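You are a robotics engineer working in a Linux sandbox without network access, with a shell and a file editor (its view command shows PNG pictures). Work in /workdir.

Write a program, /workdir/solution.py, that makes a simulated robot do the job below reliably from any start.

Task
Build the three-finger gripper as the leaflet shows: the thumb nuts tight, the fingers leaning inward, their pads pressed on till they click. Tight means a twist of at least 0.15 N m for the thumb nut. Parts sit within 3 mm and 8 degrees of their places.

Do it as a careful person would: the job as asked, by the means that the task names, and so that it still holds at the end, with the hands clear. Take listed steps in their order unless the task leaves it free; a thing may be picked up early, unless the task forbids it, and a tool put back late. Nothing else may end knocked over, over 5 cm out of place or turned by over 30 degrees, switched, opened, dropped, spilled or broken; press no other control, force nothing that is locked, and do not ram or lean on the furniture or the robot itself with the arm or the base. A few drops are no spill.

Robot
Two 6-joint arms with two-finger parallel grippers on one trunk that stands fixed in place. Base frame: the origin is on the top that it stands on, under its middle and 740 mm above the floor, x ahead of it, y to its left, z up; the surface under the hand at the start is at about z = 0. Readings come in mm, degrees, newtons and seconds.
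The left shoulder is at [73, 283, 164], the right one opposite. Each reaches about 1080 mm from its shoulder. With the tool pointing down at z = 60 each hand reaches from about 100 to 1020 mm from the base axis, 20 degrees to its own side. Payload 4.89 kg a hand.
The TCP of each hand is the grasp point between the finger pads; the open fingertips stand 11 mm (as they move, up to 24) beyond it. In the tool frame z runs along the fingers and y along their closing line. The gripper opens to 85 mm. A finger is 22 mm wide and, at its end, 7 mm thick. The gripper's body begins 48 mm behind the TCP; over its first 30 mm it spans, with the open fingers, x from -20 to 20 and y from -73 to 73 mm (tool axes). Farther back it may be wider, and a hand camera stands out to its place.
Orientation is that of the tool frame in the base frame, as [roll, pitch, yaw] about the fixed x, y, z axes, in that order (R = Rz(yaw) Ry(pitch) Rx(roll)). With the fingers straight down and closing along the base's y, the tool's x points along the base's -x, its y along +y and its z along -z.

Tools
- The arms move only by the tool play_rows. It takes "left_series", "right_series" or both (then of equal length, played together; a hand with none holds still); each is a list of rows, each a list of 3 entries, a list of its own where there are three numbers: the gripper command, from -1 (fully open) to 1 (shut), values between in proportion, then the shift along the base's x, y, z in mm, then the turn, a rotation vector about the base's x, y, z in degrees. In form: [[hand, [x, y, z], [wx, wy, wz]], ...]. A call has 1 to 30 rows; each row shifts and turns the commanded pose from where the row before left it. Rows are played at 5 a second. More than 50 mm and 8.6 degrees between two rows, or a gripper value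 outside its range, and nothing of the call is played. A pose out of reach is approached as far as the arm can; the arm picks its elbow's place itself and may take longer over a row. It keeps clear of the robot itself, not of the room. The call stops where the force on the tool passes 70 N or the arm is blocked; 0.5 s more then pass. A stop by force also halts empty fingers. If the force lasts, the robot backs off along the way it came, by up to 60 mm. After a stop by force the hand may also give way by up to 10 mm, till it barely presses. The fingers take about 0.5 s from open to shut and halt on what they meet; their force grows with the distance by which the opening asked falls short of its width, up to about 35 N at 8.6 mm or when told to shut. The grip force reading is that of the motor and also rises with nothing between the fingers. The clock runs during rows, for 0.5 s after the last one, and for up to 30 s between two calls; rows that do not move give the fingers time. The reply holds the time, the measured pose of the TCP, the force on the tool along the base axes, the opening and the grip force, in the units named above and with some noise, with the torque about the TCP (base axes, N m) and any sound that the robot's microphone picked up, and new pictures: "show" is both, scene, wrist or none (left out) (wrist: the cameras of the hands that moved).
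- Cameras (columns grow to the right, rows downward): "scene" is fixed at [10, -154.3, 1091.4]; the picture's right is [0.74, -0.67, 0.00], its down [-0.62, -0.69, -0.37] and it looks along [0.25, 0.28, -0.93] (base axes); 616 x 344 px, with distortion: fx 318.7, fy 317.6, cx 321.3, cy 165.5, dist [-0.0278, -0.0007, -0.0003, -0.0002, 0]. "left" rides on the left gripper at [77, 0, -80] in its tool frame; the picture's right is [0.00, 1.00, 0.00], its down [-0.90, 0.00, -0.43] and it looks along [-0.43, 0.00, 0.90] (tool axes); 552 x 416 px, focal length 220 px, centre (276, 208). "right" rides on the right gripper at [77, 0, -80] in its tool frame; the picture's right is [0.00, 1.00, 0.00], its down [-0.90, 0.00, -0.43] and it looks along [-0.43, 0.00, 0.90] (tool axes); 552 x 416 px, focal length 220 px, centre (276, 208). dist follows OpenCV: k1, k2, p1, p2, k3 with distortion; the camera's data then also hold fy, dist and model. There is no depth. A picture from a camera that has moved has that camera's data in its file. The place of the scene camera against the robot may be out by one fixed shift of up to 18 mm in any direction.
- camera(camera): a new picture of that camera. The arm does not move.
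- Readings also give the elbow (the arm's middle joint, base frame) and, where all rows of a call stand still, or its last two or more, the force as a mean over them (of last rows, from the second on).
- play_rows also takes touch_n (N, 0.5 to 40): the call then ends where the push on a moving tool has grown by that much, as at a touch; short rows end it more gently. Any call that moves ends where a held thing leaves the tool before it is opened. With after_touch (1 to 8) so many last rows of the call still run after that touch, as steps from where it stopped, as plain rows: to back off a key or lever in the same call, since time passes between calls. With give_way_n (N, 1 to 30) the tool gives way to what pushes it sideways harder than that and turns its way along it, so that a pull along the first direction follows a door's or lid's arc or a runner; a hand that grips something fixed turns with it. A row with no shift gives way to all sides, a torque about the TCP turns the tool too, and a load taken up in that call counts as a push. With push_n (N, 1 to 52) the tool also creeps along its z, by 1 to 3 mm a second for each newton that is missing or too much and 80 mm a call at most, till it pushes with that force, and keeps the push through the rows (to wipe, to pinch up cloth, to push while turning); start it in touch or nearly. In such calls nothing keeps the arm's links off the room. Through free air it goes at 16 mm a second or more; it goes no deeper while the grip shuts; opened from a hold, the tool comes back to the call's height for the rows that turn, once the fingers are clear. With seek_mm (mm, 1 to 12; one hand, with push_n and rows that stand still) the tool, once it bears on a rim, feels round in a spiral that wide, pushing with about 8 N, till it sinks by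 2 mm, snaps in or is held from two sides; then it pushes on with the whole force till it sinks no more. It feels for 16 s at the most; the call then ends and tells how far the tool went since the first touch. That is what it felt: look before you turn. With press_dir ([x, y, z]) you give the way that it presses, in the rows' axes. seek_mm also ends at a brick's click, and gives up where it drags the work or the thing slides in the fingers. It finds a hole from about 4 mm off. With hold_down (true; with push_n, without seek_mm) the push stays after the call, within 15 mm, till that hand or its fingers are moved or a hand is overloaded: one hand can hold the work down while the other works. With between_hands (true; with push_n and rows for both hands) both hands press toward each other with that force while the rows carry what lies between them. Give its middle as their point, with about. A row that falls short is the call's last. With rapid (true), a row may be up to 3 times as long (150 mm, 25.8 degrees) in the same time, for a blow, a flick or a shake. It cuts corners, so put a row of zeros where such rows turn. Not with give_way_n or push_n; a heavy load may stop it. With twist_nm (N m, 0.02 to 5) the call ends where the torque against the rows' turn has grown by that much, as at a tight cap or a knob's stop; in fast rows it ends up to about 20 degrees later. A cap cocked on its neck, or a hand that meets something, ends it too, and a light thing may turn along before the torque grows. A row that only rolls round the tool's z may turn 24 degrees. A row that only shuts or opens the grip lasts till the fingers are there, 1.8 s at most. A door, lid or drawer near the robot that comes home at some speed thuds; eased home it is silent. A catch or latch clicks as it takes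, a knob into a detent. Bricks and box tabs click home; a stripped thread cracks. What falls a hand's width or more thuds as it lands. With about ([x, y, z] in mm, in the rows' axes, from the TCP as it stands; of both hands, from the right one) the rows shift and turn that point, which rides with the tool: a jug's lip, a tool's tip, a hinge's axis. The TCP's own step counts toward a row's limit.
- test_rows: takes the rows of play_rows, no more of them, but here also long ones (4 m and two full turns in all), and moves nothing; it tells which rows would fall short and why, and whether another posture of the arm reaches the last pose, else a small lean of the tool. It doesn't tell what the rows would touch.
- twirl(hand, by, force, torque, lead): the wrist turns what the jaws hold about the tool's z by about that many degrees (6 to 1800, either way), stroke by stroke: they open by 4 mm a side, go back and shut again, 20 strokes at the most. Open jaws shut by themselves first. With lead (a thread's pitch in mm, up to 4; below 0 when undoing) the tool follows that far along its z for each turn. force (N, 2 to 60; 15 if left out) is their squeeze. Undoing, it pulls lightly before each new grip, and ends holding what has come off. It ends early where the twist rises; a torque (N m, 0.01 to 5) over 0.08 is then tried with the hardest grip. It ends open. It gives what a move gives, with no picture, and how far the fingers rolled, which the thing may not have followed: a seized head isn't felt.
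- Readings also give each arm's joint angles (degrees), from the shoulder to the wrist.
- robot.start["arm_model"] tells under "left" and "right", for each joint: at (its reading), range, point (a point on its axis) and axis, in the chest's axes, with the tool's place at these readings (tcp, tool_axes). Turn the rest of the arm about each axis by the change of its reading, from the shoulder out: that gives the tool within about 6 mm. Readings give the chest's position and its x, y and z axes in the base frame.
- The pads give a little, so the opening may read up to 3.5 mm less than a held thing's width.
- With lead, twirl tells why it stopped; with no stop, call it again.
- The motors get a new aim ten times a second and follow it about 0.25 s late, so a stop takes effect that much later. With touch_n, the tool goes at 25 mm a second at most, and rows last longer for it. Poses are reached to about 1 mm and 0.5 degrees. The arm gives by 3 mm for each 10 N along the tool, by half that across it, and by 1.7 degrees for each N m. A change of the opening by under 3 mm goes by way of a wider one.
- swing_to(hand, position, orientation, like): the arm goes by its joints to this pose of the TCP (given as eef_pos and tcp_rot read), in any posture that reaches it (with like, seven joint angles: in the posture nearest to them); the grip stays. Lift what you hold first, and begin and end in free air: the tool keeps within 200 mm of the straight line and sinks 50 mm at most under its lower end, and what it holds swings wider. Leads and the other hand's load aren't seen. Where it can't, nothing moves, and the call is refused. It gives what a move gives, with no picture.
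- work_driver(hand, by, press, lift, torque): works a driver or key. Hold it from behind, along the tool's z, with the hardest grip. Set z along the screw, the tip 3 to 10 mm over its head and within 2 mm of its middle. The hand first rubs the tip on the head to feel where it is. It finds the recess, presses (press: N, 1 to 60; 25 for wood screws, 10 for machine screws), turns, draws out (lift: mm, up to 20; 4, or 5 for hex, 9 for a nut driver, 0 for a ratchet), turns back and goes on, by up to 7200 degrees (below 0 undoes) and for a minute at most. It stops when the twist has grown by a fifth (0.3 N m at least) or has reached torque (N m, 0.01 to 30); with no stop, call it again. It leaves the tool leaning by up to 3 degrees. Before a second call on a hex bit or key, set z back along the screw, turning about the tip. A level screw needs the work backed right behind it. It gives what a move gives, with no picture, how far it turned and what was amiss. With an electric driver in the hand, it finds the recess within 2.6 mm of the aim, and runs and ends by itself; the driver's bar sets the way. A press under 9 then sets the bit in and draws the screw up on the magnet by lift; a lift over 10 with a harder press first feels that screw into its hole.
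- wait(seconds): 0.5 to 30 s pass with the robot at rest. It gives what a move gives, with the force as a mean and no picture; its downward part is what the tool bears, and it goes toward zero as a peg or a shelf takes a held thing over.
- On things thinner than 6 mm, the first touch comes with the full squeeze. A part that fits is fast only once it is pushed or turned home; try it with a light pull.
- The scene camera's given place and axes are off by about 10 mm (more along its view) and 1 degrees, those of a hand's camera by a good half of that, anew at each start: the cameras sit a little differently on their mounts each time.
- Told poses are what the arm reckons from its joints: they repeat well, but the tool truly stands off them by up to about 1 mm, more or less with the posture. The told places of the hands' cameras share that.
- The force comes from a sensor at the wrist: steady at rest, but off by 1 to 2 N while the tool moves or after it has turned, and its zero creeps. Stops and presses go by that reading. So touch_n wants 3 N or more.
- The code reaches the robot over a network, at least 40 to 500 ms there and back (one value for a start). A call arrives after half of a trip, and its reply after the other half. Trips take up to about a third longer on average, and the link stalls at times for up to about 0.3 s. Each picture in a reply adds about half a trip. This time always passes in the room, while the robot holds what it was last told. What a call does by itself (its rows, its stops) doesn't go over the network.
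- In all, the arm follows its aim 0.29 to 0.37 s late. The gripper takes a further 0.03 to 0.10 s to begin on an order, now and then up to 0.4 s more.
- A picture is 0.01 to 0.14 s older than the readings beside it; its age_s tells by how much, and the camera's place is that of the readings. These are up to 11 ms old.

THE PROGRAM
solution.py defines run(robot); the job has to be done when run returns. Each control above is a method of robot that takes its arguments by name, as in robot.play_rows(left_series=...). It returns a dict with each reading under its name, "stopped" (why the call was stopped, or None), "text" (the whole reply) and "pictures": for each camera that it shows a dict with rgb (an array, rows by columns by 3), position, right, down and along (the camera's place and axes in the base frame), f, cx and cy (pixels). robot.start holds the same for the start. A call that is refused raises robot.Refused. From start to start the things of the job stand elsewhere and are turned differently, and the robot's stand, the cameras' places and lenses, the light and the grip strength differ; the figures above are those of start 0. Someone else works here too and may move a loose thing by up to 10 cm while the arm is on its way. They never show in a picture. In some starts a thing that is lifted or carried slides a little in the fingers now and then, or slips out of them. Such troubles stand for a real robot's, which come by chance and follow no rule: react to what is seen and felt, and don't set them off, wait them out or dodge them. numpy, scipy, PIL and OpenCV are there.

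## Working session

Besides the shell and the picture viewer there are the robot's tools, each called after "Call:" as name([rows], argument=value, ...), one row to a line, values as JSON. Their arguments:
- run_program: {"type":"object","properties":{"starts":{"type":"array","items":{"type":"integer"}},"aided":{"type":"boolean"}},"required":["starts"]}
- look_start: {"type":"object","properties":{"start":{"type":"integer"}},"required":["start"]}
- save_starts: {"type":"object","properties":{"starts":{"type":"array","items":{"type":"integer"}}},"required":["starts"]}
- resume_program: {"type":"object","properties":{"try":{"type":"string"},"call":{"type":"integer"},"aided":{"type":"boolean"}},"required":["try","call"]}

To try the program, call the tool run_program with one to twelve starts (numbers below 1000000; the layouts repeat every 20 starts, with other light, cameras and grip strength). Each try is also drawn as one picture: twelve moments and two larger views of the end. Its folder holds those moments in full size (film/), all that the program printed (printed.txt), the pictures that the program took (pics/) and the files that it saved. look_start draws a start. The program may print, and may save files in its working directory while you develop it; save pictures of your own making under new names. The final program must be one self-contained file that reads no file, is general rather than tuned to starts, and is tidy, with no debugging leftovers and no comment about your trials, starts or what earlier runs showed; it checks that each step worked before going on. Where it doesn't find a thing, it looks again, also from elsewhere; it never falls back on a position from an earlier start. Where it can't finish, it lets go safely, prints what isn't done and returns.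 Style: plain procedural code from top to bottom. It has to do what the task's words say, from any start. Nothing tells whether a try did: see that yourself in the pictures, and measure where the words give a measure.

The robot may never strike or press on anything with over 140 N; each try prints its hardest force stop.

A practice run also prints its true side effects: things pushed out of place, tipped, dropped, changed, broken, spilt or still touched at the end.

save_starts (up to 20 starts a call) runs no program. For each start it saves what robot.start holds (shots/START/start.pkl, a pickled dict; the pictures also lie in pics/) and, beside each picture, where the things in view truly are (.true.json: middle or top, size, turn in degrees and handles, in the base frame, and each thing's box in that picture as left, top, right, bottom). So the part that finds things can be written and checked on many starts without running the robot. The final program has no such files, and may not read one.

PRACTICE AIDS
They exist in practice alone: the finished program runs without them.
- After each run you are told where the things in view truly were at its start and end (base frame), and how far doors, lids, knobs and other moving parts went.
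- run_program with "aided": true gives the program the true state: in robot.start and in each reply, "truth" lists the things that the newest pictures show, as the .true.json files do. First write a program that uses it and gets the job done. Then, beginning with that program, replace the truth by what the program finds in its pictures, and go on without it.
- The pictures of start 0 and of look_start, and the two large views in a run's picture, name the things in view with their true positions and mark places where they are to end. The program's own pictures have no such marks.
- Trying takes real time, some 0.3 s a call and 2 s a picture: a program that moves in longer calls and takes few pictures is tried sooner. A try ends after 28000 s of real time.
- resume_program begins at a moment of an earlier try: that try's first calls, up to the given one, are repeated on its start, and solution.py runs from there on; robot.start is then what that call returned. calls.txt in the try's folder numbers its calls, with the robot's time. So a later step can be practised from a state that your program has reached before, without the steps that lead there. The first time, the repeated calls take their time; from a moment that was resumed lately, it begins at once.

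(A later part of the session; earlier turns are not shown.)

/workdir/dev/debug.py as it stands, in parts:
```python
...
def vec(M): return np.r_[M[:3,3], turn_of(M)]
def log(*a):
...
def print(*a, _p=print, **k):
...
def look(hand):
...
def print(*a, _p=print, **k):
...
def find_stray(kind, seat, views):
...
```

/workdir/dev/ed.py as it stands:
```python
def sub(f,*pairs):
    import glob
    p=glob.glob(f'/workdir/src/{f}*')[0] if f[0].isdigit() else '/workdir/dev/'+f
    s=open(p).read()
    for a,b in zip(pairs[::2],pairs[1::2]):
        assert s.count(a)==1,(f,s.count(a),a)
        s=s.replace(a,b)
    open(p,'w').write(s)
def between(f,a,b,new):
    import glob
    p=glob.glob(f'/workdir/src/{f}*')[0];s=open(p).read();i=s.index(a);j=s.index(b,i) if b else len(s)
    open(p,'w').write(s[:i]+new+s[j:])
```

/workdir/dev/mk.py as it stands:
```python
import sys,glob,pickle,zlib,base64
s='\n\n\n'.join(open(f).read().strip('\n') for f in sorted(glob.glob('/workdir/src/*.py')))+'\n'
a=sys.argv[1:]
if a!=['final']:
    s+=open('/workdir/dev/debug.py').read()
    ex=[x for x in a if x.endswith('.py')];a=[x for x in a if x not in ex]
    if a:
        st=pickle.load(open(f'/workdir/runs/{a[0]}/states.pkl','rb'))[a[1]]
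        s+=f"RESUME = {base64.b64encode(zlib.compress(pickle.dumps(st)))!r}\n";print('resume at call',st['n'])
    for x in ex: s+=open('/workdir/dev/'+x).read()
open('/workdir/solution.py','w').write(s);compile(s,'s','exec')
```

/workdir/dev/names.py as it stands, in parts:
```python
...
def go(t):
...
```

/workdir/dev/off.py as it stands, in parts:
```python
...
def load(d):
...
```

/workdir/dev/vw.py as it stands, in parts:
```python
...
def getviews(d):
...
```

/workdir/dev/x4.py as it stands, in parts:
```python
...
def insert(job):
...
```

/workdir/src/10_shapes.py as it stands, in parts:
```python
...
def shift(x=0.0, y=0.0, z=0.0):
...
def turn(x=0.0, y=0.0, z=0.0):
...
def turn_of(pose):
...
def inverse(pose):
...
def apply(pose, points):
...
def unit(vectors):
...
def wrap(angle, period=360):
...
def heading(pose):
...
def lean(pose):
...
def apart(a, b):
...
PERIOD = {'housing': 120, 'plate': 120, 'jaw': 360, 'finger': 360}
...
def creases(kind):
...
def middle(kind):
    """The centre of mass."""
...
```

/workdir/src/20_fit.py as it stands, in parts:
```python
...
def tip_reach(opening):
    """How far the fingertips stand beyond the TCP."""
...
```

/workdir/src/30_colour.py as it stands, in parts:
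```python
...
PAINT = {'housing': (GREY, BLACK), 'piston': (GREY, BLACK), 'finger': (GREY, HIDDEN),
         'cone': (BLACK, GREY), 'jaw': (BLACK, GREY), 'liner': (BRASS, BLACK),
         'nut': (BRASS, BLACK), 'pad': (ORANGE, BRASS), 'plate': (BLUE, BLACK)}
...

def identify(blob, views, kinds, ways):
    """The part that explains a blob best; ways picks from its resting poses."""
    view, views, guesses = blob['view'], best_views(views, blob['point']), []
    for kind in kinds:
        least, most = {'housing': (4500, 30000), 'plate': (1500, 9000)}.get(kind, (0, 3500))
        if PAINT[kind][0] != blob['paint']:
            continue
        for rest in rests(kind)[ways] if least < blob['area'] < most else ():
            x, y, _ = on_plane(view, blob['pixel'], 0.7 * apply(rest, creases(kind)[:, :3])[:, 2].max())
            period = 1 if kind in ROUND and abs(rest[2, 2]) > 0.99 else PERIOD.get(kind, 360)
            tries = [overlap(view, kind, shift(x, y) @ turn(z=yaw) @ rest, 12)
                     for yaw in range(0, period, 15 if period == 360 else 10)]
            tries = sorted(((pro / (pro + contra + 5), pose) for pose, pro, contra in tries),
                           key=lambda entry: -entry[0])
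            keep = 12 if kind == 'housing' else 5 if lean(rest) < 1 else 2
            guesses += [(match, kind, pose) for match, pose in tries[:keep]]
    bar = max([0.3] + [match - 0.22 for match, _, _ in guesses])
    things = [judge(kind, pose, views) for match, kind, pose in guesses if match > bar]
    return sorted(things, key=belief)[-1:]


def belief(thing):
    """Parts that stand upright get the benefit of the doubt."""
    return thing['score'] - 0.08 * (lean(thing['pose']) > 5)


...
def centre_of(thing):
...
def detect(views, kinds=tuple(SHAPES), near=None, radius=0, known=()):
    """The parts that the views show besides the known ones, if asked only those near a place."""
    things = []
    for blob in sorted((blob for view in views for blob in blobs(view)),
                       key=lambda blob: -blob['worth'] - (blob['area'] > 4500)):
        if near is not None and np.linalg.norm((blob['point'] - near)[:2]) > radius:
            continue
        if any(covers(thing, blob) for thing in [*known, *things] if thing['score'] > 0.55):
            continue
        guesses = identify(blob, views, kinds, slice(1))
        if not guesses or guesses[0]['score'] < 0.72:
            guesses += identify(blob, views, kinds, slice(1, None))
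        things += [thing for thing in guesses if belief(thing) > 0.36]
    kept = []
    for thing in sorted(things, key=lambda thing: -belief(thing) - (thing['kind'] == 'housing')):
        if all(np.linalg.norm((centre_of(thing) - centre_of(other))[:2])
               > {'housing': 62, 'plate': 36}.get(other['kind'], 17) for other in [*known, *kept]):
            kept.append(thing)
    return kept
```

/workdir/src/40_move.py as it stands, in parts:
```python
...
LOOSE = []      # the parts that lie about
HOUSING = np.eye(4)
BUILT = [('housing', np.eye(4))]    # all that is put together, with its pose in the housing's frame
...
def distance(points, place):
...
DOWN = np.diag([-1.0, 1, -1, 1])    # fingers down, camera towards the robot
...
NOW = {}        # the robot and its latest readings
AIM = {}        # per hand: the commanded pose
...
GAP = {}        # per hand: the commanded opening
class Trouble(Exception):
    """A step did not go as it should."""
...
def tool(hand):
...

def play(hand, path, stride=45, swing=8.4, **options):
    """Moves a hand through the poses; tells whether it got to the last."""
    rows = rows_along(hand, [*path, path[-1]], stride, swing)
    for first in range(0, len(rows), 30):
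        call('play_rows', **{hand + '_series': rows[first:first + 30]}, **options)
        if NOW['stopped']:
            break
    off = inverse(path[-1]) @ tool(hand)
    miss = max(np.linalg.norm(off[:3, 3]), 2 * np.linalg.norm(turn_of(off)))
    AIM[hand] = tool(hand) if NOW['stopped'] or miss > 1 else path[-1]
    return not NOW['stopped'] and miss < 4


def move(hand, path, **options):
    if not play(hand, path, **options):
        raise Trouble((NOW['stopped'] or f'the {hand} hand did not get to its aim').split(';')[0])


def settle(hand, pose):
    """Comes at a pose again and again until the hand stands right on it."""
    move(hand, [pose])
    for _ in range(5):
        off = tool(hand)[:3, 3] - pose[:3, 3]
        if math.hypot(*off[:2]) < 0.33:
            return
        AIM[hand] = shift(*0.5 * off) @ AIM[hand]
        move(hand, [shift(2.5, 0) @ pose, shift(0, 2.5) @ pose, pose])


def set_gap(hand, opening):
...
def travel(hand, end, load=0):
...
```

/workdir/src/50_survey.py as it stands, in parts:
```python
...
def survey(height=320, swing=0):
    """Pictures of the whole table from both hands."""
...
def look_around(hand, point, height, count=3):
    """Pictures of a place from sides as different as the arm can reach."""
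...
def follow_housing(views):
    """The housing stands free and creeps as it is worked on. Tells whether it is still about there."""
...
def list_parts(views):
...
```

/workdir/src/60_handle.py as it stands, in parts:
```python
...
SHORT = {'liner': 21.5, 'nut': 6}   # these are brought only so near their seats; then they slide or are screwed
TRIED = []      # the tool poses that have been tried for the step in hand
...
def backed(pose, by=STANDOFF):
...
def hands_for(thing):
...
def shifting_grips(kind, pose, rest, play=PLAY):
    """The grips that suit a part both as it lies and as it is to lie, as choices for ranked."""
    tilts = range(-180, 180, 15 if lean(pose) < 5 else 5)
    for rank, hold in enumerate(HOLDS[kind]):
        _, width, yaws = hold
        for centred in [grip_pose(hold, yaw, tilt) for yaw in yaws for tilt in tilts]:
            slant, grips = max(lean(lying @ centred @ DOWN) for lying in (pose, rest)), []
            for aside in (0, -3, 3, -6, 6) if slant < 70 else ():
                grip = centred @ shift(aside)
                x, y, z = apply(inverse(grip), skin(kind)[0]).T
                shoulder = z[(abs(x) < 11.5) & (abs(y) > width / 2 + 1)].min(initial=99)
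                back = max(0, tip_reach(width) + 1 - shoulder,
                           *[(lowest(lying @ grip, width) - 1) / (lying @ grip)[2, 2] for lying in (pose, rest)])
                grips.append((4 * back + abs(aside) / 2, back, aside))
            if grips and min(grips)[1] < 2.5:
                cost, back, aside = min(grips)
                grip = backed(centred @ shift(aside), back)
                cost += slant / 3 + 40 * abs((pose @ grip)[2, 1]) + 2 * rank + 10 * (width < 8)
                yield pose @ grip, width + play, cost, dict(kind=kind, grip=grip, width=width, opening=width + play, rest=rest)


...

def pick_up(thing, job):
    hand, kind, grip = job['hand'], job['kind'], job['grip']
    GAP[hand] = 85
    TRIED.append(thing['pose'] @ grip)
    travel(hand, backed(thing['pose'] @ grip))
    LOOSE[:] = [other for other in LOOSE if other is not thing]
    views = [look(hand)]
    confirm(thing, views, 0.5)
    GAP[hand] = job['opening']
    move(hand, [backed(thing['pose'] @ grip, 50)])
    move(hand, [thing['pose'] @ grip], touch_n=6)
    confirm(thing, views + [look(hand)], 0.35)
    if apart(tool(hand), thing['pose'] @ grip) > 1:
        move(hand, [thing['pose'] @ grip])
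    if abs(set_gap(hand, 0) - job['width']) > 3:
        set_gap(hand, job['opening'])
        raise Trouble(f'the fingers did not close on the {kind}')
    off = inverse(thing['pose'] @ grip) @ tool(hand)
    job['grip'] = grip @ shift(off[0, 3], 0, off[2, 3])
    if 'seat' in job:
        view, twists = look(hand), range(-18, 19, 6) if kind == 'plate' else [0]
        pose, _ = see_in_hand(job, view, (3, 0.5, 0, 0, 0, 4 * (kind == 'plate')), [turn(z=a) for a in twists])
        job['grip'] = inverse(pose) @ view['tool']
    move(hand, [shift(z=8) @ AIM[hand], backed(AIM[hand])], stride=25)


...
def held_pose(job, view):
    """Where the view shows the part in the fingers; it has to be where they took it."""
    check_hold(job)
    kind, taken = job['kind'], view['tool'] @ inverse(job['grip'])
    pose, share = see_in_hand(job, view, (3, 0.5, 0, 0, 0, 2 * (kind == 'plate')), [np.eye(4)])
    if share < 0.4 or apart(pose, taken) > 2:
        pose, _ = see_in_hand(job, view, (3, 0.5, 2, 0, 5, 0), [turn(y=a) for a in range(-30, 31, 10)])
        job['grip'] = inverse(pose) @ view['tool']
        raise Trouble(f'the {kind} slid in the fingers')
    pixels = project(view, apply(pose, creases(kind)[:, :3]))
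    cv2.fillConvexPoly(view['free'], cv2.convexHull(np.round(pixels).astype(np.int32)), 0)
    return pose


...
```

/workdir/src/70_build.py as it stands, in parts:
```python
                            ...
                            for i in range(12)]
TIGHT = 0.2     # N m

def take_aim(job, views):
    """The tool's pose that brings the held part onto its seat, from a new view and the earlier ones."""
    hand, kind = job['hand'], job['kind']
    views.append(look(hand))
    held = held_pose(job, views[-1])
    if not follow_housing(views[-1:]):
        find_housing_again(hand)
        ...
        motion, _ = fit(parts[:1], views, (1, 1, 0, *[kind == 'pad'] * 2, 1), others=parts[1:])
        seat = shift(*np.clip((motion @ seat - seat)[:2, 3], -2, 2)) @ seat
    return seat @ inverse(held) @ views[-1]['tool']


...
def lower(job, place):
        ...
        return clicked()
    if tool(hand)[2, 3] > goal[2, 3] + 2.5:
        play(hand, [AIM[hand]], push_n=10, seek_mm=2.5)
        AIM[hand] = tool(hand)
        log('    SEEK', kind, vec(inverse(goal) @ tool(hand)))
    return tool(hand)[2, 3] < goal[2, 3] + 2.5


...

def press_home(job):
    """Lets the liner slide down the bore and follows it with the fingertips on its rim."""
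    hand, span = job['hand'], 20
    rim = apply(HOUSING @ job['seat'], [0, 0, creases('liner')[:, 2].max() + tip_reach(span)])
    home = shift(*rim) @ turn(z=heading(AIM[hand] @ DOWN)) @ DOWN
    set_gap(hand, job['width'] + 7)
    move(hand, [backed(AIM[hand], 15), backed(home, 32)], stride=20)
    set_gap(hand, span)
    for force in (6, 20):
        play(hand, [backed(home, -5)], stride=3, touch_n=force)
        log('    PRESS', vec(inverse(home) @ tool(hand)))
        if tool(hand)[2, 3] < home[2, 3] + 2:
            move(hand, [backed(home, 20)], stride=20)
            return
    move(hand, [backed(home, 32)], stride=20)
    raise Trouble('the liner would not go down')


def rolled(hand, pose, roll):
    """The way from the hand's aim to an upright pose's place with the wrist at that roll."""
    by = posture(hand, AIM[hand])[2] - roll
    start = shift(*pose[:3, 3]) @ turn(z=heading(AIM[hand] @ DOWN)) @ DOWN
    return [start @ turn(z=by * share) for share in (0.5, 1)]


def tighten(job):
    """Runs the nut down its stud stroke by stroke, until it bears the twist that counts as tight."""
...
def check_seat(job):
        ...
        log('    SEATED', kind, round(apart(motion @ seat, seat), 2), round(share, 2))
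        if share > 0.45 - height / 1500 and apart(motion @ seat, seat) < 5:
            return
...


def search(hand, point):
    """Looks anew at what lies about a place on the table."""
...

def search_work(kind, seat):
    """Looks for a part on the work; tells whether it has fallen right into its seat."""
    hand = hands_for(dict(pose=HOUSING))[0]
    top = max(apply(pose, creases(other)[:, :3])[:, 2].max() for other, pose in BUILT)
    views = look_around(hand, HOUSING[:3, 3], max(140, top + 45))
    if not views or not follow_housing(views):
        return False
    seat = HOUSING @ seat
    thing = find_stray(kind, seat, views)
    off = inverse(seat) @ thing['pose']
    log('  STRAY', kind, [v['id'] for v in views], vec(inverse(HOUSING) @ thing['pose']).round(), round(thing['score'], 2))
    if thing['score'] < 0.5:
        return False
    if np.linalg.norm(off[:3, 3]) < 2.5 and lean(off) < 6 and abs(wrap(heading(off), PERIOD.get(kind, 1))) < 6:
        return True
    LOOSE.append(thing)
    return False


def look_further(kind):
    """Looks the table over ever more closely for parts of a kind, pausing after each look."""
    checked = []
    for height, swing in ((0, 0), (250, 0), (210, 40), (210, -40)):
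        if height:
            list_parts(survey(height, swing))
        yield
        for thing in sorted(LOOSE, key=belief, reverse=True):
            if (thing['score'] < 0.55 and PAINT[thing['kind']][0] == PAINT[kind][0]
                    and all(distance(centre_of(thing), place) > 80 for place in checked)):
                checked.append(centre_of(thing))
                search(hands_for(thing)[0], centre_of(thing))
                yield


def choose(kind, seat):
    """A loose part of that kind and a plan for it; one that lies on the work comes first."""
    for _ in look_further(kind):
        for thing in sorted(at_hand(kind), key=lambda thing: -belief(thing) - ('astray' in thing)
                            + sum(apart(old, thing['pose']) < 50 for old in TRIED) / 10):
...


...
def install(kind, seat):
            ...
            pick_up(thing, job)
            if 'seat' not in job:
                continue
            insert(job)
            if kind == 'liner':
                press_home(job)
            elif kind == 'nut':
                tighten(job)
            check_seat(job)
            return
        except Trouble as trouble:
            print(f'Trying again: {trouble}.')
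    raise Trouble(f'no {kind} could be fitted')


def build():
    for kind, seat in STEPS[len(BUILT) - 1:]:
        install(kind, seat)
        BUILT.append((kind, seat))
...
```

View /workdir/tmp/a.png

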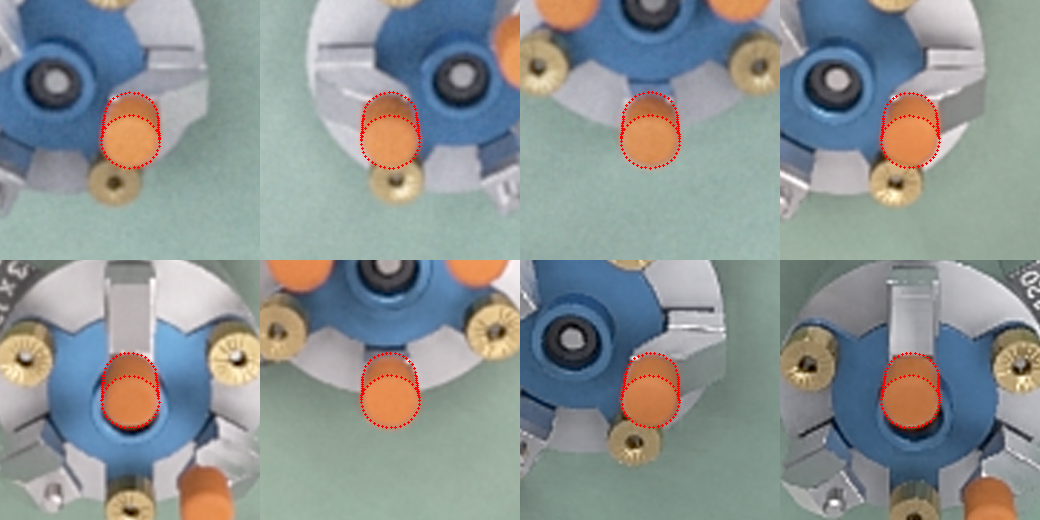

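```bash
cd /workdir/dev && cat > rad.py <<'E'
from vw import *
import re
for f in [g for a in sys.argv[1:] for g in sorted(glob.glob(f'/workdir/runs/{a}*/log.txt'))]:
    d=f.split('/')[-2];V=getviews(d);O={60:'',180:'',300:''};last={}
    for l in open(f):
        m=re.search(r'fit (check_seat|take_aim) (jaw|finger|pad) 1 \[(?:\d+, )*(\d+)\]',l)
        if m:
            v=V[int(m.group(3))];k=m.group(2);H=[g for g in v['fits'] if g[0][0]=='housing'][-1][0][1]
            P=inverse(H)@[g for g in v['fits'] if len(g)==1 and g[0][0]==k][0][0][1]
            p=apply(P,[14,0,47]) if k=='finger' else P[:3,3]
            a=min(O,key=lambda a:abs(wrap(a-math.degrees(math.atan2(p[1],p[0])))));q=apply(turn(z=-a),p)
            tag=k[0]+m.group(1)[0];s=f" {tag}{q[0]-dict(jaw=34.4,finger=30,pad=30)[k]:+.1f}"+(f",{q[1]:+.1f}" if k=='pad' else '')
            if last.get(a,('',))[0]==tag: O[a]=O[a][:-len(last[a][1])]
            O[a]+=s;last[a]=(tag,s)
    if 'pc' in O[60]: print(d[:3]+d[9:],'|'.join(O.values()))
E
python3 rad.py 019 021; python3 - <<'E'
import json,glob
seen=set()
for f in glob.glob('/workdir/shots/0/pics/*.true.json'):
    j=json.load(open(f))
    if isinstance(j,dict): print({k:(v if k!='things' else len(v)) for k,v in j.items()}); j=j['things']
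    for t in j:
        if t['name'] not in seen: seen.add(t['name']);print(t['name'],t['size'],{k:v for k,v in t.items() if k not in('name','centre','size','yaw','tilt','foot_top_z','box')})
E
```

```text
0191  jc+0.7 jt+0.4 fc+0.6 ft+0.6 pc-2.5,+0.4| jc-0.3 jt-1.1 fc-0.2 ft-0.9 pc-0.8,+0.3| jc+0.2 jt-0.5 fc+0.0 ft-0.2 pc-2.0,-0.0
01910  jc-0.0 jt+0.3 fc+0.1 ft+0.8 pc+0.3,+0.7| jc+0.4 jt+0.5 fc+0.5 ft+0.6 pc+0.4,-0.6| jc-2.1 jt-0.4 fc+0.7 ft+0.6 pc+0.5,+0.1
0192  jc-3.2 jt-0.2 fc-0.3 ft-0.0 pc-2.3,-0.2| jc+0.6 jt-1.2 fc-1.6 ft-1.2 pc-4.5,+0.1| jc-1.5 jt-1.9 fc-1.4 ft-1.9 pc-4.7,-0.1
0194  jc-1.0 jt-0.8 fc+0.2 ft+0.6 pc-0.3,-0.2| jc-0.5 jt+0.9 fc+0.5 ft+0.1 pc-1.6,+0.2| jc+0.1 jt+0.8 fc+0.6 ft+0.4
0195  jc-0.3 jt-0.8 fc-0.4 ft-0.6 pc-3.6,+0.3| jc-1.6 jt+0.4 fc-1.0 ft-0.6 pc-1.0,+0.3| jc+0.0 jt-2.3 fc-2.3 ft-3.1 pc-3.5,+0.6
0196  jc-0.0 jt+0.6 fc+0.2 ft+0.6 pc-2.6,+0.0| jc+0.2 jt+0.5 fc-1.1 ft-0.7 pc-3.3,+0.8| jc-0.4 jt-0.8 fc+0.6 ft+0.2 pc-1.4,+0.2
0198  jc+0.2 jt+0.6 fc+0.5 ft+0.8 pc-0.4,+0.7| jc+0.4 jt-0.7 fc+0.1 ft-0.5 pc-1.1,-0.4| jc-0.2 jt-0.2 fc+0.6
0199  jc+0.3 jt+0.8 fc+0.3 ft+0.4 pc-2.0,-0.0| jc+0.5 jt-0.7 fc-0.2 ft-0.6 pc-3.6,-0.6| jc-0.1 jt-0.9 fc-1.1 ft+0.8 pc-1.9,+0.3
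02113  jc-0.5 jt+0.8 fc-0.0 ft+0.3 pc-1.6,+0.2| jc-1.1 jt-3.1 fc-1.6 ft-3.4 pc-4.7,+0.0| jc-1.7 jt-1.3 fc-0.3 ft-0.2 pc-1.0,+0.2
02118  jc-0.6 jt+0.6 fc+0.1 ft+0.2 pc-2.6,+0.8| jc+0.4 jt-0.5 fc-2.0 ft-2.0 pc-3.0,+0.4| jc-0.7 jt-1.4 fc+0.6 ft+0.2 pc-2.2,+0.4
0218  jc+0.5 jt+0.6 fc+0.4 ft+0.5 pc-0.8,-0.0| jc-0.5 jt-1.2 fc-0.8 ft-1.5 pc-1.0,+0.4| jc-0.5 jt-0.3 fc+0.3 ft-0.0 pc-0.5,+0.7
{'time_s': 0.0, 'things': 16}
gripper housing [144.0, 116.0, 69.0] {}
cylinder liner [44.0, 44.0, 28.0] {}
piston [37.0, 37.0, 52.0] {}
wedge cone [32.0, 32.0, 24.0] {}
cover plate [96.0, 88.0, 19.0] {}
sliding jaw [16.0, 34.0, 32.0] {}
gripper finger [18.0, 31.0, 52.0] {}
thumb nut [21.0, 21.0, 18.0] {}
finger pad [17.0, 17.0, 19.0] {}
{'time_s': 0.0, 'things': 16}
{'time_s': 0.0, 'things': 16}
```

```bash
cd /workdir/dev && cat > /tmp/e.py <<'E'
import sys;sys.path.insert(0,'/workdir/dev')
from ed import *
# thorough detection
sub('30','''def identify(blob, views, kinds, ways):
    """The part that explains a blob best; ways picks from its resting poses."""''','''def identify(blob, views, kinds, ways, count):
    """The part that explains a blob best; ways picks from its resting poses, each tried at count yaws."""''',
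'''            keep = 12 if kind == 'housing' else 5 if lean(rest) < 1 else 2
            guesses += [(match, kind, pose) for match, pose in tries[:keep]]''','''            guesses += [(match, kind, pose) for match, pose in tries[:12 if kind == 'housing' else count]]''',
'''    """Parts that stand upright get the benefit of the doubt."""
    return thing['score'] - 0.08 * (lean(thing['pose']) > 5)''','''    return thing['score']''',
'''        guesses = identify(blob, views, kinds, slice(1))
        if not guesses or guesses[0]['score'] < 0.72:
            guesses += identify(blob, views, kinds, slice(1, None))
''','''        guesses = identify(blob, views, kinds, slice(1), 5)
        if not guesses or belief(guesses[0]) < sure:
            fallen = identify(blob, views, kinds, slice(1, None), count)
            guesses += [dict(thing, score=belief(thing) - doubt) for thing in fallen]
''','''    """The parts that the views show besides the known ones, if asked only those near a place."""
    things = []
''','''    """The parts that the views show besides the known ones, if asked only those near a place.

    Over the whole table, parts are taken to stand upright unless they clearly do not.
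    """
    sure, doubt, count = (0.72, 0.08, 2) if near is None else (0.87, 0.005, 10)
    things = []
''')
sub('40','''    if not play(hand, path, **options):
        raise''','''    if not play(hand, path, **options) and (NOW['stopped'] or NOW['miss'] > 10 or not play(hand, path[-1:], **options)):
        raise''',
'''    miss = max(np.linalg.norm(off[:3, 3]), 2 * np.linalg.norm(turn_of(off)))
    AIM[hand] = tool(hand) if NOW['stopped'] or miss > 1 else path[-1]
    return not NOW['stopped'] and miss < 4
''','''    AIM[hand] = tool(hand) if NOW['stopped'] or miss(hand, path[-1]) > 1 else path[-1]
    return not NOW['stopped'] and miss(hand, path[-1]) < 4
''',"    off = inverse(path[-1]) @ tool(hand)\n","",
'''def play(hand''','''def miss(hand, pose):
    off = inverse(pose) @ tool(hand)
    return max(np.linalg.norm(off[:3, 3]), 2 * np.linalg.norm(turn_of(off)))


def play(hand''')
between('40','def move(','def settle','''def move(hand, path, **options):
    """Moves a hand through the poses, and makes up for an arm that sprang as a load came off it."""
    if play(hand, path, **options):
        return
    if NOW['stopped'] or miss(hand, path[-1]) > 10 or not play(hand, path[-1:], **options):
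        raise Trouble((NOW['stopped'] or f'the {hand} hand did not get to its aim').split(';')[0])


''')
sub('60','''    move(hand, [thing['pose'] @ grip], touch_n=6)
    confirm''','''    if not play(hand, [thing['pose'] @ grip], touch_n=6):
        if miss(hand, thing['pose'] @ grip) > 3:
            raise Trouble(f'the fingers met something on their way to the {kind}')
        grip = backed(grip, miss(hand, thing['pose'] @ grip))
    confirm''',"tip_reach(width) + 1 - shoulder","tip_reach(width) + 1.5 - shoulder",
'''    move(hand, [shift(z=8) @ AIM[hand], backed(AIM[hand])], stride=25)
''','''    if 'astray' in thing and not play(hand, [shift(z=20) @ AIM[hand]], stride=3, touch_n=8):
        set_gap(hand, job['opening'])
        raise Trouble(f'the {kind} is caught on the work')
    move(hand, [shift(z=8) @ AIM[hand], backed(AIM[hand])], stride=25)
''',"apart(pose, taken) > 2:","apart(pose, taken) > 2.2:")
sub('70',"[:2, 3], -2, 2)","[:2, 3], -3.5, 3.5)",
'''    if tool(hand)[2, 3] > goal[2, 3] + 2.5:
        play(hand, [AIM[hand]], push_n=10, seek_mm=2.5)
        AIM[hand] = tool(hand)
        log('    SEEK', kind, vec(inverse(goal) @ tool(hand)))
''','''    for press in (dict(push_n=7), dict(push_n=10, seek_mm=2.5)):
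        if tool(hand)[2, 3] > goal[2, 3] + 2.5:
            play(hand, [AIM[hand]], **press)
            AIM[hand] = tool(hand)
            log('    SEEK', kind, vec(inverse(goal) @ tool(hand)))
''')
between('70','def press_home','def rolled','''def press_home(job):
    """Lets the liner slide down the bore and follows it as far as the fingertips can."""
    hand, span = job['hand'], 20
    home = shift(*apply(HOUSING, [0, 0, 48 + tip_reach(span)])) @ turn(z=heading(AIM[hand] @ DOWN)) @ DOWN
    set_gap(hand, job['width'] + 7)
    move(hand, [backed(AIM[hand], 15), backed(home, 24)], stride=20)
    set_gap(hand, span)
    down = any(play(hand, [home], stride=3, touch_n=force) or miss(hand, home) < 2 for force in (6, 20))
    log('    PRESS', vec(inverse(home) @ tool(hand)))
    move(hand, [backed(home, 24)], stride=20)
    if not down:
        raise Trouble('the liner would not go down')


def spread(job):
    """Jaws and fingers creep inward within their play; this eases them back to their places."""
    outward = unit((HOUSING @ job['seat'] - HOUSING)[:2, 3])
    before = tool(job['hand'])  # log(
    play(job['hand'], [shift(*SPREAD[job['kind']] * outward) @ AIM[job['hand']]], stride=0.7, touch_n=4)
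    log('    SPREAD', job['kind'], round((tool(job['hand']) - before)[:2, 3] @ outward, 1), NOW['stopped'])


''')
sub('70',"TIGHT = 0.2 ","SPREAD = {'finger': 5, 'pad': 2}\nTIGHT = 0.2 ","apart(motion @ seat, seat) < 5:","apart(motion @ seat, seat) < (5 if kind in ('jaw', *SPREAD) else 3):")
between('70','def search_work','def choose','''def search_work(kind, seat):
    """Looks for a part on the work; tells whether it is in its seat and needs nothing more."""
    hand = hands_for(dict(pose=HOUSING))[0]
    top = max(apply(pose, creases(other)[:, :3])[:, 2].max() for other, pose in BUILT)
    views = look_around(hand, HOUSING[:3, 3], max(140, top + 45))
    if not views or not follow_housing(views):
        return False
    seat = HOUSING @ seat
    thing = find_stray(kind, seat, views)
    off = shift(*-middle(kind)) @ inverse(seat) @ thing['pose'] @ shift(*middle(kind))
    log('  STRAY', kind, [v['id'] for v in views], vec(inverse(HOUSING) @ thing['pose']).round(), round(thing['score'], 2))
    if thing['score'] < 0.5:
        return False
    if (math.hypot(*off[:2, 3]) < 5 and off[2, 3] < SHORT.get(kind, 0) + 2.5
            and lean(off) < (15 if kind in SHORT else 7) and abs(wrap(heading(off), PERIOD.get(kind, 1))) < 7):
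        if kind not in SHORT:
            return True
        thing = dict(kind=kind, pose=seat @ shift(z=SHORT[kind]), score=2.0, entered=True)
    LOOSE.append(thing)
    return False


def look_further(kind):
    """Looks the table over ever more closely for parts of a kind, pausing after each close look."""
    yield
    for height, swing in ((0, 0), (250, 0), (210, 40), (210, -40)):
        if height:
            list_parts(survey(height, swing))
        checked = []
        for thing in sorted(LOOSE, key=belief, reverse=True):
            alike = thing['kind'] == kind or belief(thing) < 0.65 and PAINT[thing['kind']][0] == PAINT[kind][0]
            if alike and all(distance(centre_of(thing), place) > 100 for place in checked):
                checked.append(centre_of(thing))
                search(hands_for(thing)[0], centre_of(thing))
                yield


''')
sub('70','''            pick_up(thing, job)
            if 'seat' not in job:
                continue
            insert(job)
            if kind == 'liner':
                press_home(job)
            elif kind == 'nut':
                tighten(job)
''','''            if 'seat' not in job:
                pick_up(thing, job)
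                continue
            if 'entered' in thing:
                GAP[job['hand']] = job['opening']
                approach(thing, job)
                move(job['hand'], [thing['pose'] @ job['grip']], touch_n=6)
            else:
                pick_up(thing, job)
                insert(job)
            if kind == 'liner':
                press_home(job)
            elif kind == 'nut':
                tighten(job)
            elif kind in SPREAD:
                spread(job)
''')
sub('60','''def pick_up(thing, job):
    hand, kind, grip = job['hand'], job['kind'], job['grip']
    GAP[hand] = 85
    TRIED.append(thing['pose'] @ grip)
    travel(hand, backed(thing['pose'] @ grip))
    LOOSE[:] = [other for other in LOOSE if other is not thing]
''','''def approach(thing, job):
    TRIED.append(thing['pose'] @ job['grip'])
    travel(job['hand'], backed(TRIED[-1]))
    LOOSE[:] = [other for other in LOOSE if other is not thing]


def pick_up(thing, job):
    hand, kind, grip = job['hand'], job['kind'], job['grip']
    GAP[hand] = 85
    approach(thing, job)
''')
E
python3 /tmp/e.py && python3 t10.py | awk '{print $1,$2,$3,$4,$5}' | tr '\n' ';'; python3 mk.py x4.py; python3 names.py
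```

```text
liner (0, 0): ->0: n192;liner (0, 90): ->0: n23;piston (0, 0): ->0: n312;piston (0, 90): ->0: n48;piston (0, 109): ->0: n12;cone (0, 0): ->0: n192;cone (0, 106): ->0: n3;cone (0, 180): ->1: n25;jaw (0, 0): ->0: n64;jaw (90, 0): ->0: n8;jaw (-90, 0): ->0: n8;jaw (0, 90): ->0: n14;jaw (0, -90): ->0: n25;jaw (0, -136): ->4: n40;plate (0, 0): ->0: n192;plate (0, -50): ->0: n332;plate (0, 180): ->1: n1;nut (0, 0): ->0: n276;nut (0, 90): ->0: n13;nut (0, 53): ->0: n66;nut (0, 180): ->1: n6;finger (0, 0): ->0: n106;finger (94, 0): ->0: n3;finger (-94, 0): ->0: n3;finger (0, 74): ->0: n39;finger (0, -90): ->0: n18;finger (0, -121): ->0: n1;pad (0, 0): ->0: n204;pad (0, 90): ->0: n8;pad (0, 180): ->1: n5;unused globals []
```

Call:
run_program(starts=[1,3,6,7], aided=true)

```text
start 1: the program ran to its end; ended at 842 s after 396 calls; force stops 0; side effects: none; picture: runs/022_start1/film.png
truly, at the start (base frame, mm): gripper housing middle [327.0, 25.0, 35.0], turned -158.0 degrees; cylinder liner middle [387.0, 290.0, 14.0], turned -129.0 degrees; piston middle [454.0, 83.0, 26.0], turned 89.0 degrees; wedge cone middle [462.0, -44.0, 12.0], turned 51.0 degrees; cover plate middle [474.0, -171.0, 10.0], turned -62.0 degrees; sliding jaw middle [204.0, 119.0, 16.0], turned 116.0 degrees; gripper finger middle [460.0, 417.0, 26.0], turned -164.0 degrees; sliding jaw middle [219.0, 348.0, 16.0], turned -77.0 degrees; gripper finger middle [264.0, 375.0, 26.0], turned 173.0 degrees; sliding jaw middle [482.0, 16.0, 16.0], turned 43.0 degrees; gripper finger middle [476.0, 352.0, 26.0], turned 166.0 degrees; thumb nut middle [368.0, -355.0, 9.0], turned -179.0 degrees; finger pad middle [228.0, -294.0, 10.0], turned 97.0 degrees; thumb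 nut middle [251.0, -393.0, 9.0], turned -41.0 degrees; finger pad middle [473.0, -347.0, 10.0], turned -42.0 degrees; thumb nut middle [432.0, -269.0, 9.0], turned -141.0 degrees
truly, at the end (base frame, mm): gripper housing middle [327.0, 26.0, 35.0], turned -158.0 degrees; cylinder liner middle [343.0, 30.0, 26.0], turned -96.0 degrees; piston middle [328.0, 29.0, 53.0], turned 84.0 degrees; wedge cone middle [462.0, -44.0, 12.0], turned 51.0 degrees; cover plate middle [474.0, -171.0, 10.0], turned -62.0 degrees; sliding jaw middle [204.0, 119.0, 16.0], turned 116.0 degrees; gripper finger middle [460.0, 417.0, 26.0], turned -164.0 degrees; sliding jaw middle [219.0, 348.0, 16.0], turned -77.0 degrees; gripper finger middle [264.0, 375.0, 26.0], turned 173.0 degrees; sliding jaw middle [482.0, 16.0, 16.0], turned 43.0 degrees; gripper finger middle [476.0, 352.0, 26.0], turned 166.0 degrees; thumb nut middle [368.0, -355.0, 9.0], turned -179.0 degrees; finger pad middle [228.0, -294.0, 10.0], turned 97.0 degrees; finger pad middle [473.0, -347.0, 10.0], turned -42.0 degrees; thumb nut middle [432.0, -269.0, 9.0], turned -141.0 degrees; finger pad middle [235.0, -112.0, 10.0], turned -106.0 degrees
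Not done: no piston could be fitted. Still to be fitted: piston, cone, jaw, jaw, jaw, plate, nut, nut, nut, finger, finger, finger, pad, pad, pad

start 3: the program ran to its end; ended at 838 s after 430 calls; force stops 0; side effects: none; picture: runs/022_start3/film.png
truly, at the start (base frame, mm): gripper housing middle [376.0, -71.0, 35.0], turned 87.0 degrees; cylinder liner middle [254.0, 37.0, 14.0], turned -135.0 degrees; piston middle [175.0, -89.0, 26.0], turned -80.0 degrees; wedge cone middle [301.0, 339.0, 12.0], turned 21.0 degrees; cover plate middle [493.0, -267.0, 10.0], turned -156.0 degrees; sliding jaw middle [511.0, -75.0, 16.0], turned -133.0 degrees; gripper finger middle [425.0, 67.0, 26.0], turned 89.0 degrees; sliding jaw middle [466.0, 190.0, 16.0], turned 2.0 degrees; gripper finger middle [362.0, 39.0, 26.0], turned -103.0 degrees; sliding jaw middle [332.0, 287.0, 16.0], turned 72.0 degrees; gripper finger middle [458.0, 112.0, 26.0], turned 175.0 degrees; thumb nut middle [440.0, -435.0, 9.0], turned 3.0 degrees; finger pad middle [371.0, -376.0, 10.0], turned -46.0 degrees; thumb nut middle [213.0, -312.0, 9.0], turned 98.0 degrees; finger pad middle [99.0, -172.0, 10.0], turned 178.0 degrees; thumb nut middle [376.0, -279.0, 9.0], turned 30.0 degrees
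truly, at the end (base frame, mm): gripper housing middle [376.0, -72.0, 35.0], turned 87.0 degrees; cylinder liner middle [373.0, -88.0, 26.0], turned -170.0 degrees; piston middle [353.0, -62.0, 78.0], turned -108.0 degrees; wedge cone middle [301.0, 339.0, 12.0], turned 21.0 degrees; cover plate middle [493.0, -267.0, 10.0], turned -156.0 degrees; sliding jaw middle [511.0, -75.0, 16.0], turned -133.0 degrees; gripper finger middle [425.0, 67.0, 26.0], turned 89.0 degrees; sliding jaw middle [466.0, 190.0, 16.0], turned 2.0 degrees; gripper finger middle [362.0, 39.0, 26.0], turned -103.0 degrees; sliding jaw middle [332.0, 287.0, 16.0], turned 72.0 degrees; gripper finger middle [458.0, 112.0, 26.0], turned 175.0 degrees; thumb nut middle [440.0, -435.0, 9.0], turned 3.0 degrees; finger pad middle [371.0, -376.0, 10.0], turned -46.0 degrees; thumb nut middle [213.0, -312.0, 9.0], turned 98.0 degrees; finger pad middle [99.0, -172.0, 10.0], turned 178.0 degrees; thumb nut middle [376.0, -279.0, 9.0], turned 30.0 degrees
Not done: no piston could be fitted. Still to be fitted: piston, cone, jaw, jaw, jaw, plate, nut, nut, nut, finger, finger, finger, pad, pad, pad

start 6: the program ran to its end; ended at 2034 s after 956 calls; force stops 0; side effects: none; picture: runs/022_start6/film.png
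truly, at the start (base frame, mm): gripper housing middle [483.0, -59.0, 35.0], turned 86.0 degrees; piston middle [530.0, 133.0, 26.0], turned -159.0 degrees; cover plate middle [459.0, -331.0, 10.0], turned -74.0 degrees; sliding jaw middle [434.0, 48.0, 16.0], turned -65.0 degrees; gripper finger middle [370.0, 0.0, 26.0], turned 40.0 degrees; sliding jaw middle [438.0, 152.0, 16.0], turned -1.0 degrees; gripper finger middle [568.0, 222.0, 26.0], turned 102.0 degrees; gripper finger middle [448.0, 223.0, 26.0], turned -63.0 degrees; thumb nut middle [415.0, -524.0, 9.0], turned -29.0 degrees; finger pad middle [284.0, -124.0, 10.0], turned -74.0 degrees; thumb nut middle [230.0, -228.0, 9.0], turned 152.0 degrees; finger pad middle [356.0, -290.0, 10.0], turned 142.0 degrees; thumb nut middle [373.0, -76.0, 9.0], turned 149.0 degrees; finger pad middle [336.0, -437.0, 10.0], turned -51.0 degrees; leaflet middle [684.0, -108.0, 133.0], turned -92.0 degrees; parts bin middle [668.0, 420.0, 63.0], turned -90.0 degrees
truly, at the end (base frame, mm): gripper housing middle [487.0, -51.0, 35.0], turned 88.0 degrees; cover plate middle [476.0, -61.0, 75.0], turned -33.0 degrees; sliding jaw middle [468.0, -38.0, 56.0], turned -152.0 degrees; gripper finger middle [370.0, 0.0, 26.0], turned 40.0 degrees; sliding jaw middle [518.0, -68.0, 56.0], turned 88.0 degrees; gripper finger middle [568.0, 222.0, 26.0], turned 102.0 degrees; sliding jaw middle [466.0, -96.0, 56.0], turned -32.0 degrees; gripper finger middle [448.0, 223.0, 26.0], turned -63.0 degrees; thumb nut middle [415.0, -524.0, 9.0], turned -29.0 degrees; finger pad middle [284.0, -124.0, 10.0], turned -74.0 degrees; thumb nut middle [230.0, -228.0, 9.0], turned 152.0 degrees; finger pad middle [356.0, -290.0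, 10.0], turned 142.0 degrees; thumb nut middle [373.0, -76.0, 9.0], turned 149.0 degrees; finger pad middle [336.0, -437.0, 10.0], turned -51.0 degrees; parts bin middle [668.0, 420.0, 63.0], turned -90.0 degrees; magnifying glass middle [688.0, -620.0, 9.0], turned -70.0 degrees
Not done: no plate could be fitted. Still to be fitted: plate, nut, nut, nut, finger, finger, finger, pad, pad, pad

start 7: the program ran to its end; ended at 1389 s after 888 calls; force stops 0; side effects: none; picture: runs/022_start7/film.png
truly, at the start (base frame, mm): gripper housing middle [327.0, -39.0, 35.0], turned -175.0 degrees; cylinder liner middle [304.0, 72.0, 14.0], turned 54.0 degrees; piston middle [211.0, -195.0, 26.0], turned -73.0 degrees; wedge cone middle [467.0, -85.0, 12.0], turned -89.0 degrees; cover plate middle [390.0, -207.0, 10.0], turned -98.0 degrees; sliding jaw middle [275.0, 361.0, 16.0], turned 47.0 degrees; gripper finger middle [75.0, 161.0, 26.0], turned -13.0 degrees; sliding jaw middle [382.0, 110.0, 16.0], turned 55.0 degrees; gripper finger middle [166.0, -117.0, 26.0], turned 139.0 degrees; sliding jaw middle [426.0, 224.0, 16.0], turned -51.0 degrees; gripper finger middle [358.0, 182.0, 26.0], turned -30.0 degrees; thumb nut middle [118.0, -160.0, 9.0], turned 124.0 degrees; finger pad middle [307.0, -172.0, 10.0], turned 170.0 degrees; thumb nut middle [386.0, -377.0, 9.0], turned 121.0 degrees; finger pad middle [314.0, -131.0, 10.0], turned -157.0 degrees; thumb nut middle [422.0, -459.0, 9.0], turned 168.0 degrees
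truly, at the end (base frame, mm): gripper housing middle [326.0, -32.0, 35.0], turned -178.0 degrees; cylinder liner middle [342.0, -34.0, 26.0], turned -102.0 degrees; piston middle [331.0, -7.0, 78.0], turned -73.0 degrees; wedge cone middle [467.0, -85.0, 12.0], turned -89.0 degrees; cover plate middle [390.0, -207.0, 10.0], turned -98.0 degrees; sliding jaw middle [275.0, 361.0, 16.0], turned 47.0 degrees; gripper finger middle [75.0, 161.0, 26.0], turned -13.0 degrees; sliding jaw middle [382.0, 110.0, 16.0], turned 55.0 degrees; gripper finger middle [166.0, -117.0, 26.0], turned 139.0 degrees; sliding jaw middle [426.0, 224.0, 16.0], turned -51.0 degrees; gripper finger middle [358.0, 182.0, 26.0], turned -30.0 degrees; thumb nut middle [118.0, -160.0, 9.0], turned 124.0 degrees; finger pad middle [307.0, -172.0, 10.0], turned 170.0 degrees; thumb nut middle [386.0, -377.0, 9.0], turned 121.0 degrees; finger pad middle [314.0, -131.0, 10.0], turned -157.0 degrees; thumb nut middle [422.0, -459.0, 9.0], turned 168.0 degrees
Not done: no piston could be fitted. Still to be fitted: piston, cone, jaw, jaw, jaw, plate, nut, nut, nut, finger, finger, finger, pad, pad, pad
```

```bash
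cd /workdir/dev && python3 st.py 022
```

```text
022_start1|linL !fall STRAY21/0.71|linL~117>90|linR~90>0|linR P-1|pisL !fall STRAY39/0.41 !pa

022_start3|linL !fall STRAY21/0.64|linR~178>90|linL~90>0|linL i-18 s-18 s0 P0|pisR !fall STRAY39/0.44 !pa

022_start6|linR !fall STRAY21/0.67|linR~179>90|linL~90>0|linL P-0|pisL !fall STRAY39/0.51|pisR~176>90|pisL~90>0 !was|pisL~109>0|pisL|conL !fall STRAY60/0.58|conR~42>0 !cone STRAY67/0.57|conR~42>0|conL|jawL !fall|jawL~90>90|jawL~90>0|jawL i-10 s-6 s0|jawL !fall|jawL~90>0|jawL|jawL !fall STRAY111/0.72|jawR~179>136 !jaw STRAY117/0.73|jawR~|jawL|plaR !was|plaR !fall !pa

022_start7|linL !fall STRAY21/0.67|linR~179>90 !liner STRAY28/0.75|linR~130>90|linL~90>0|linL P-0|pisR !fall STRAY46/0.55|pisR~171>90 !piston STRAY52/0.53|pisR~176>90 !piston STRAY58/0.54|pisR~173>109 !piston STRAY64/0.55|pisR~171>90 !piston STRAY70/0.54|pisR~175>109 !piston STRAY76/0.54|pisR~172>90 !piston STRAY82/0.53|pisR~172>90 !piston STRAY88/0.55|pisR~174>90 !piston STRAY94/0.45 !pa
```

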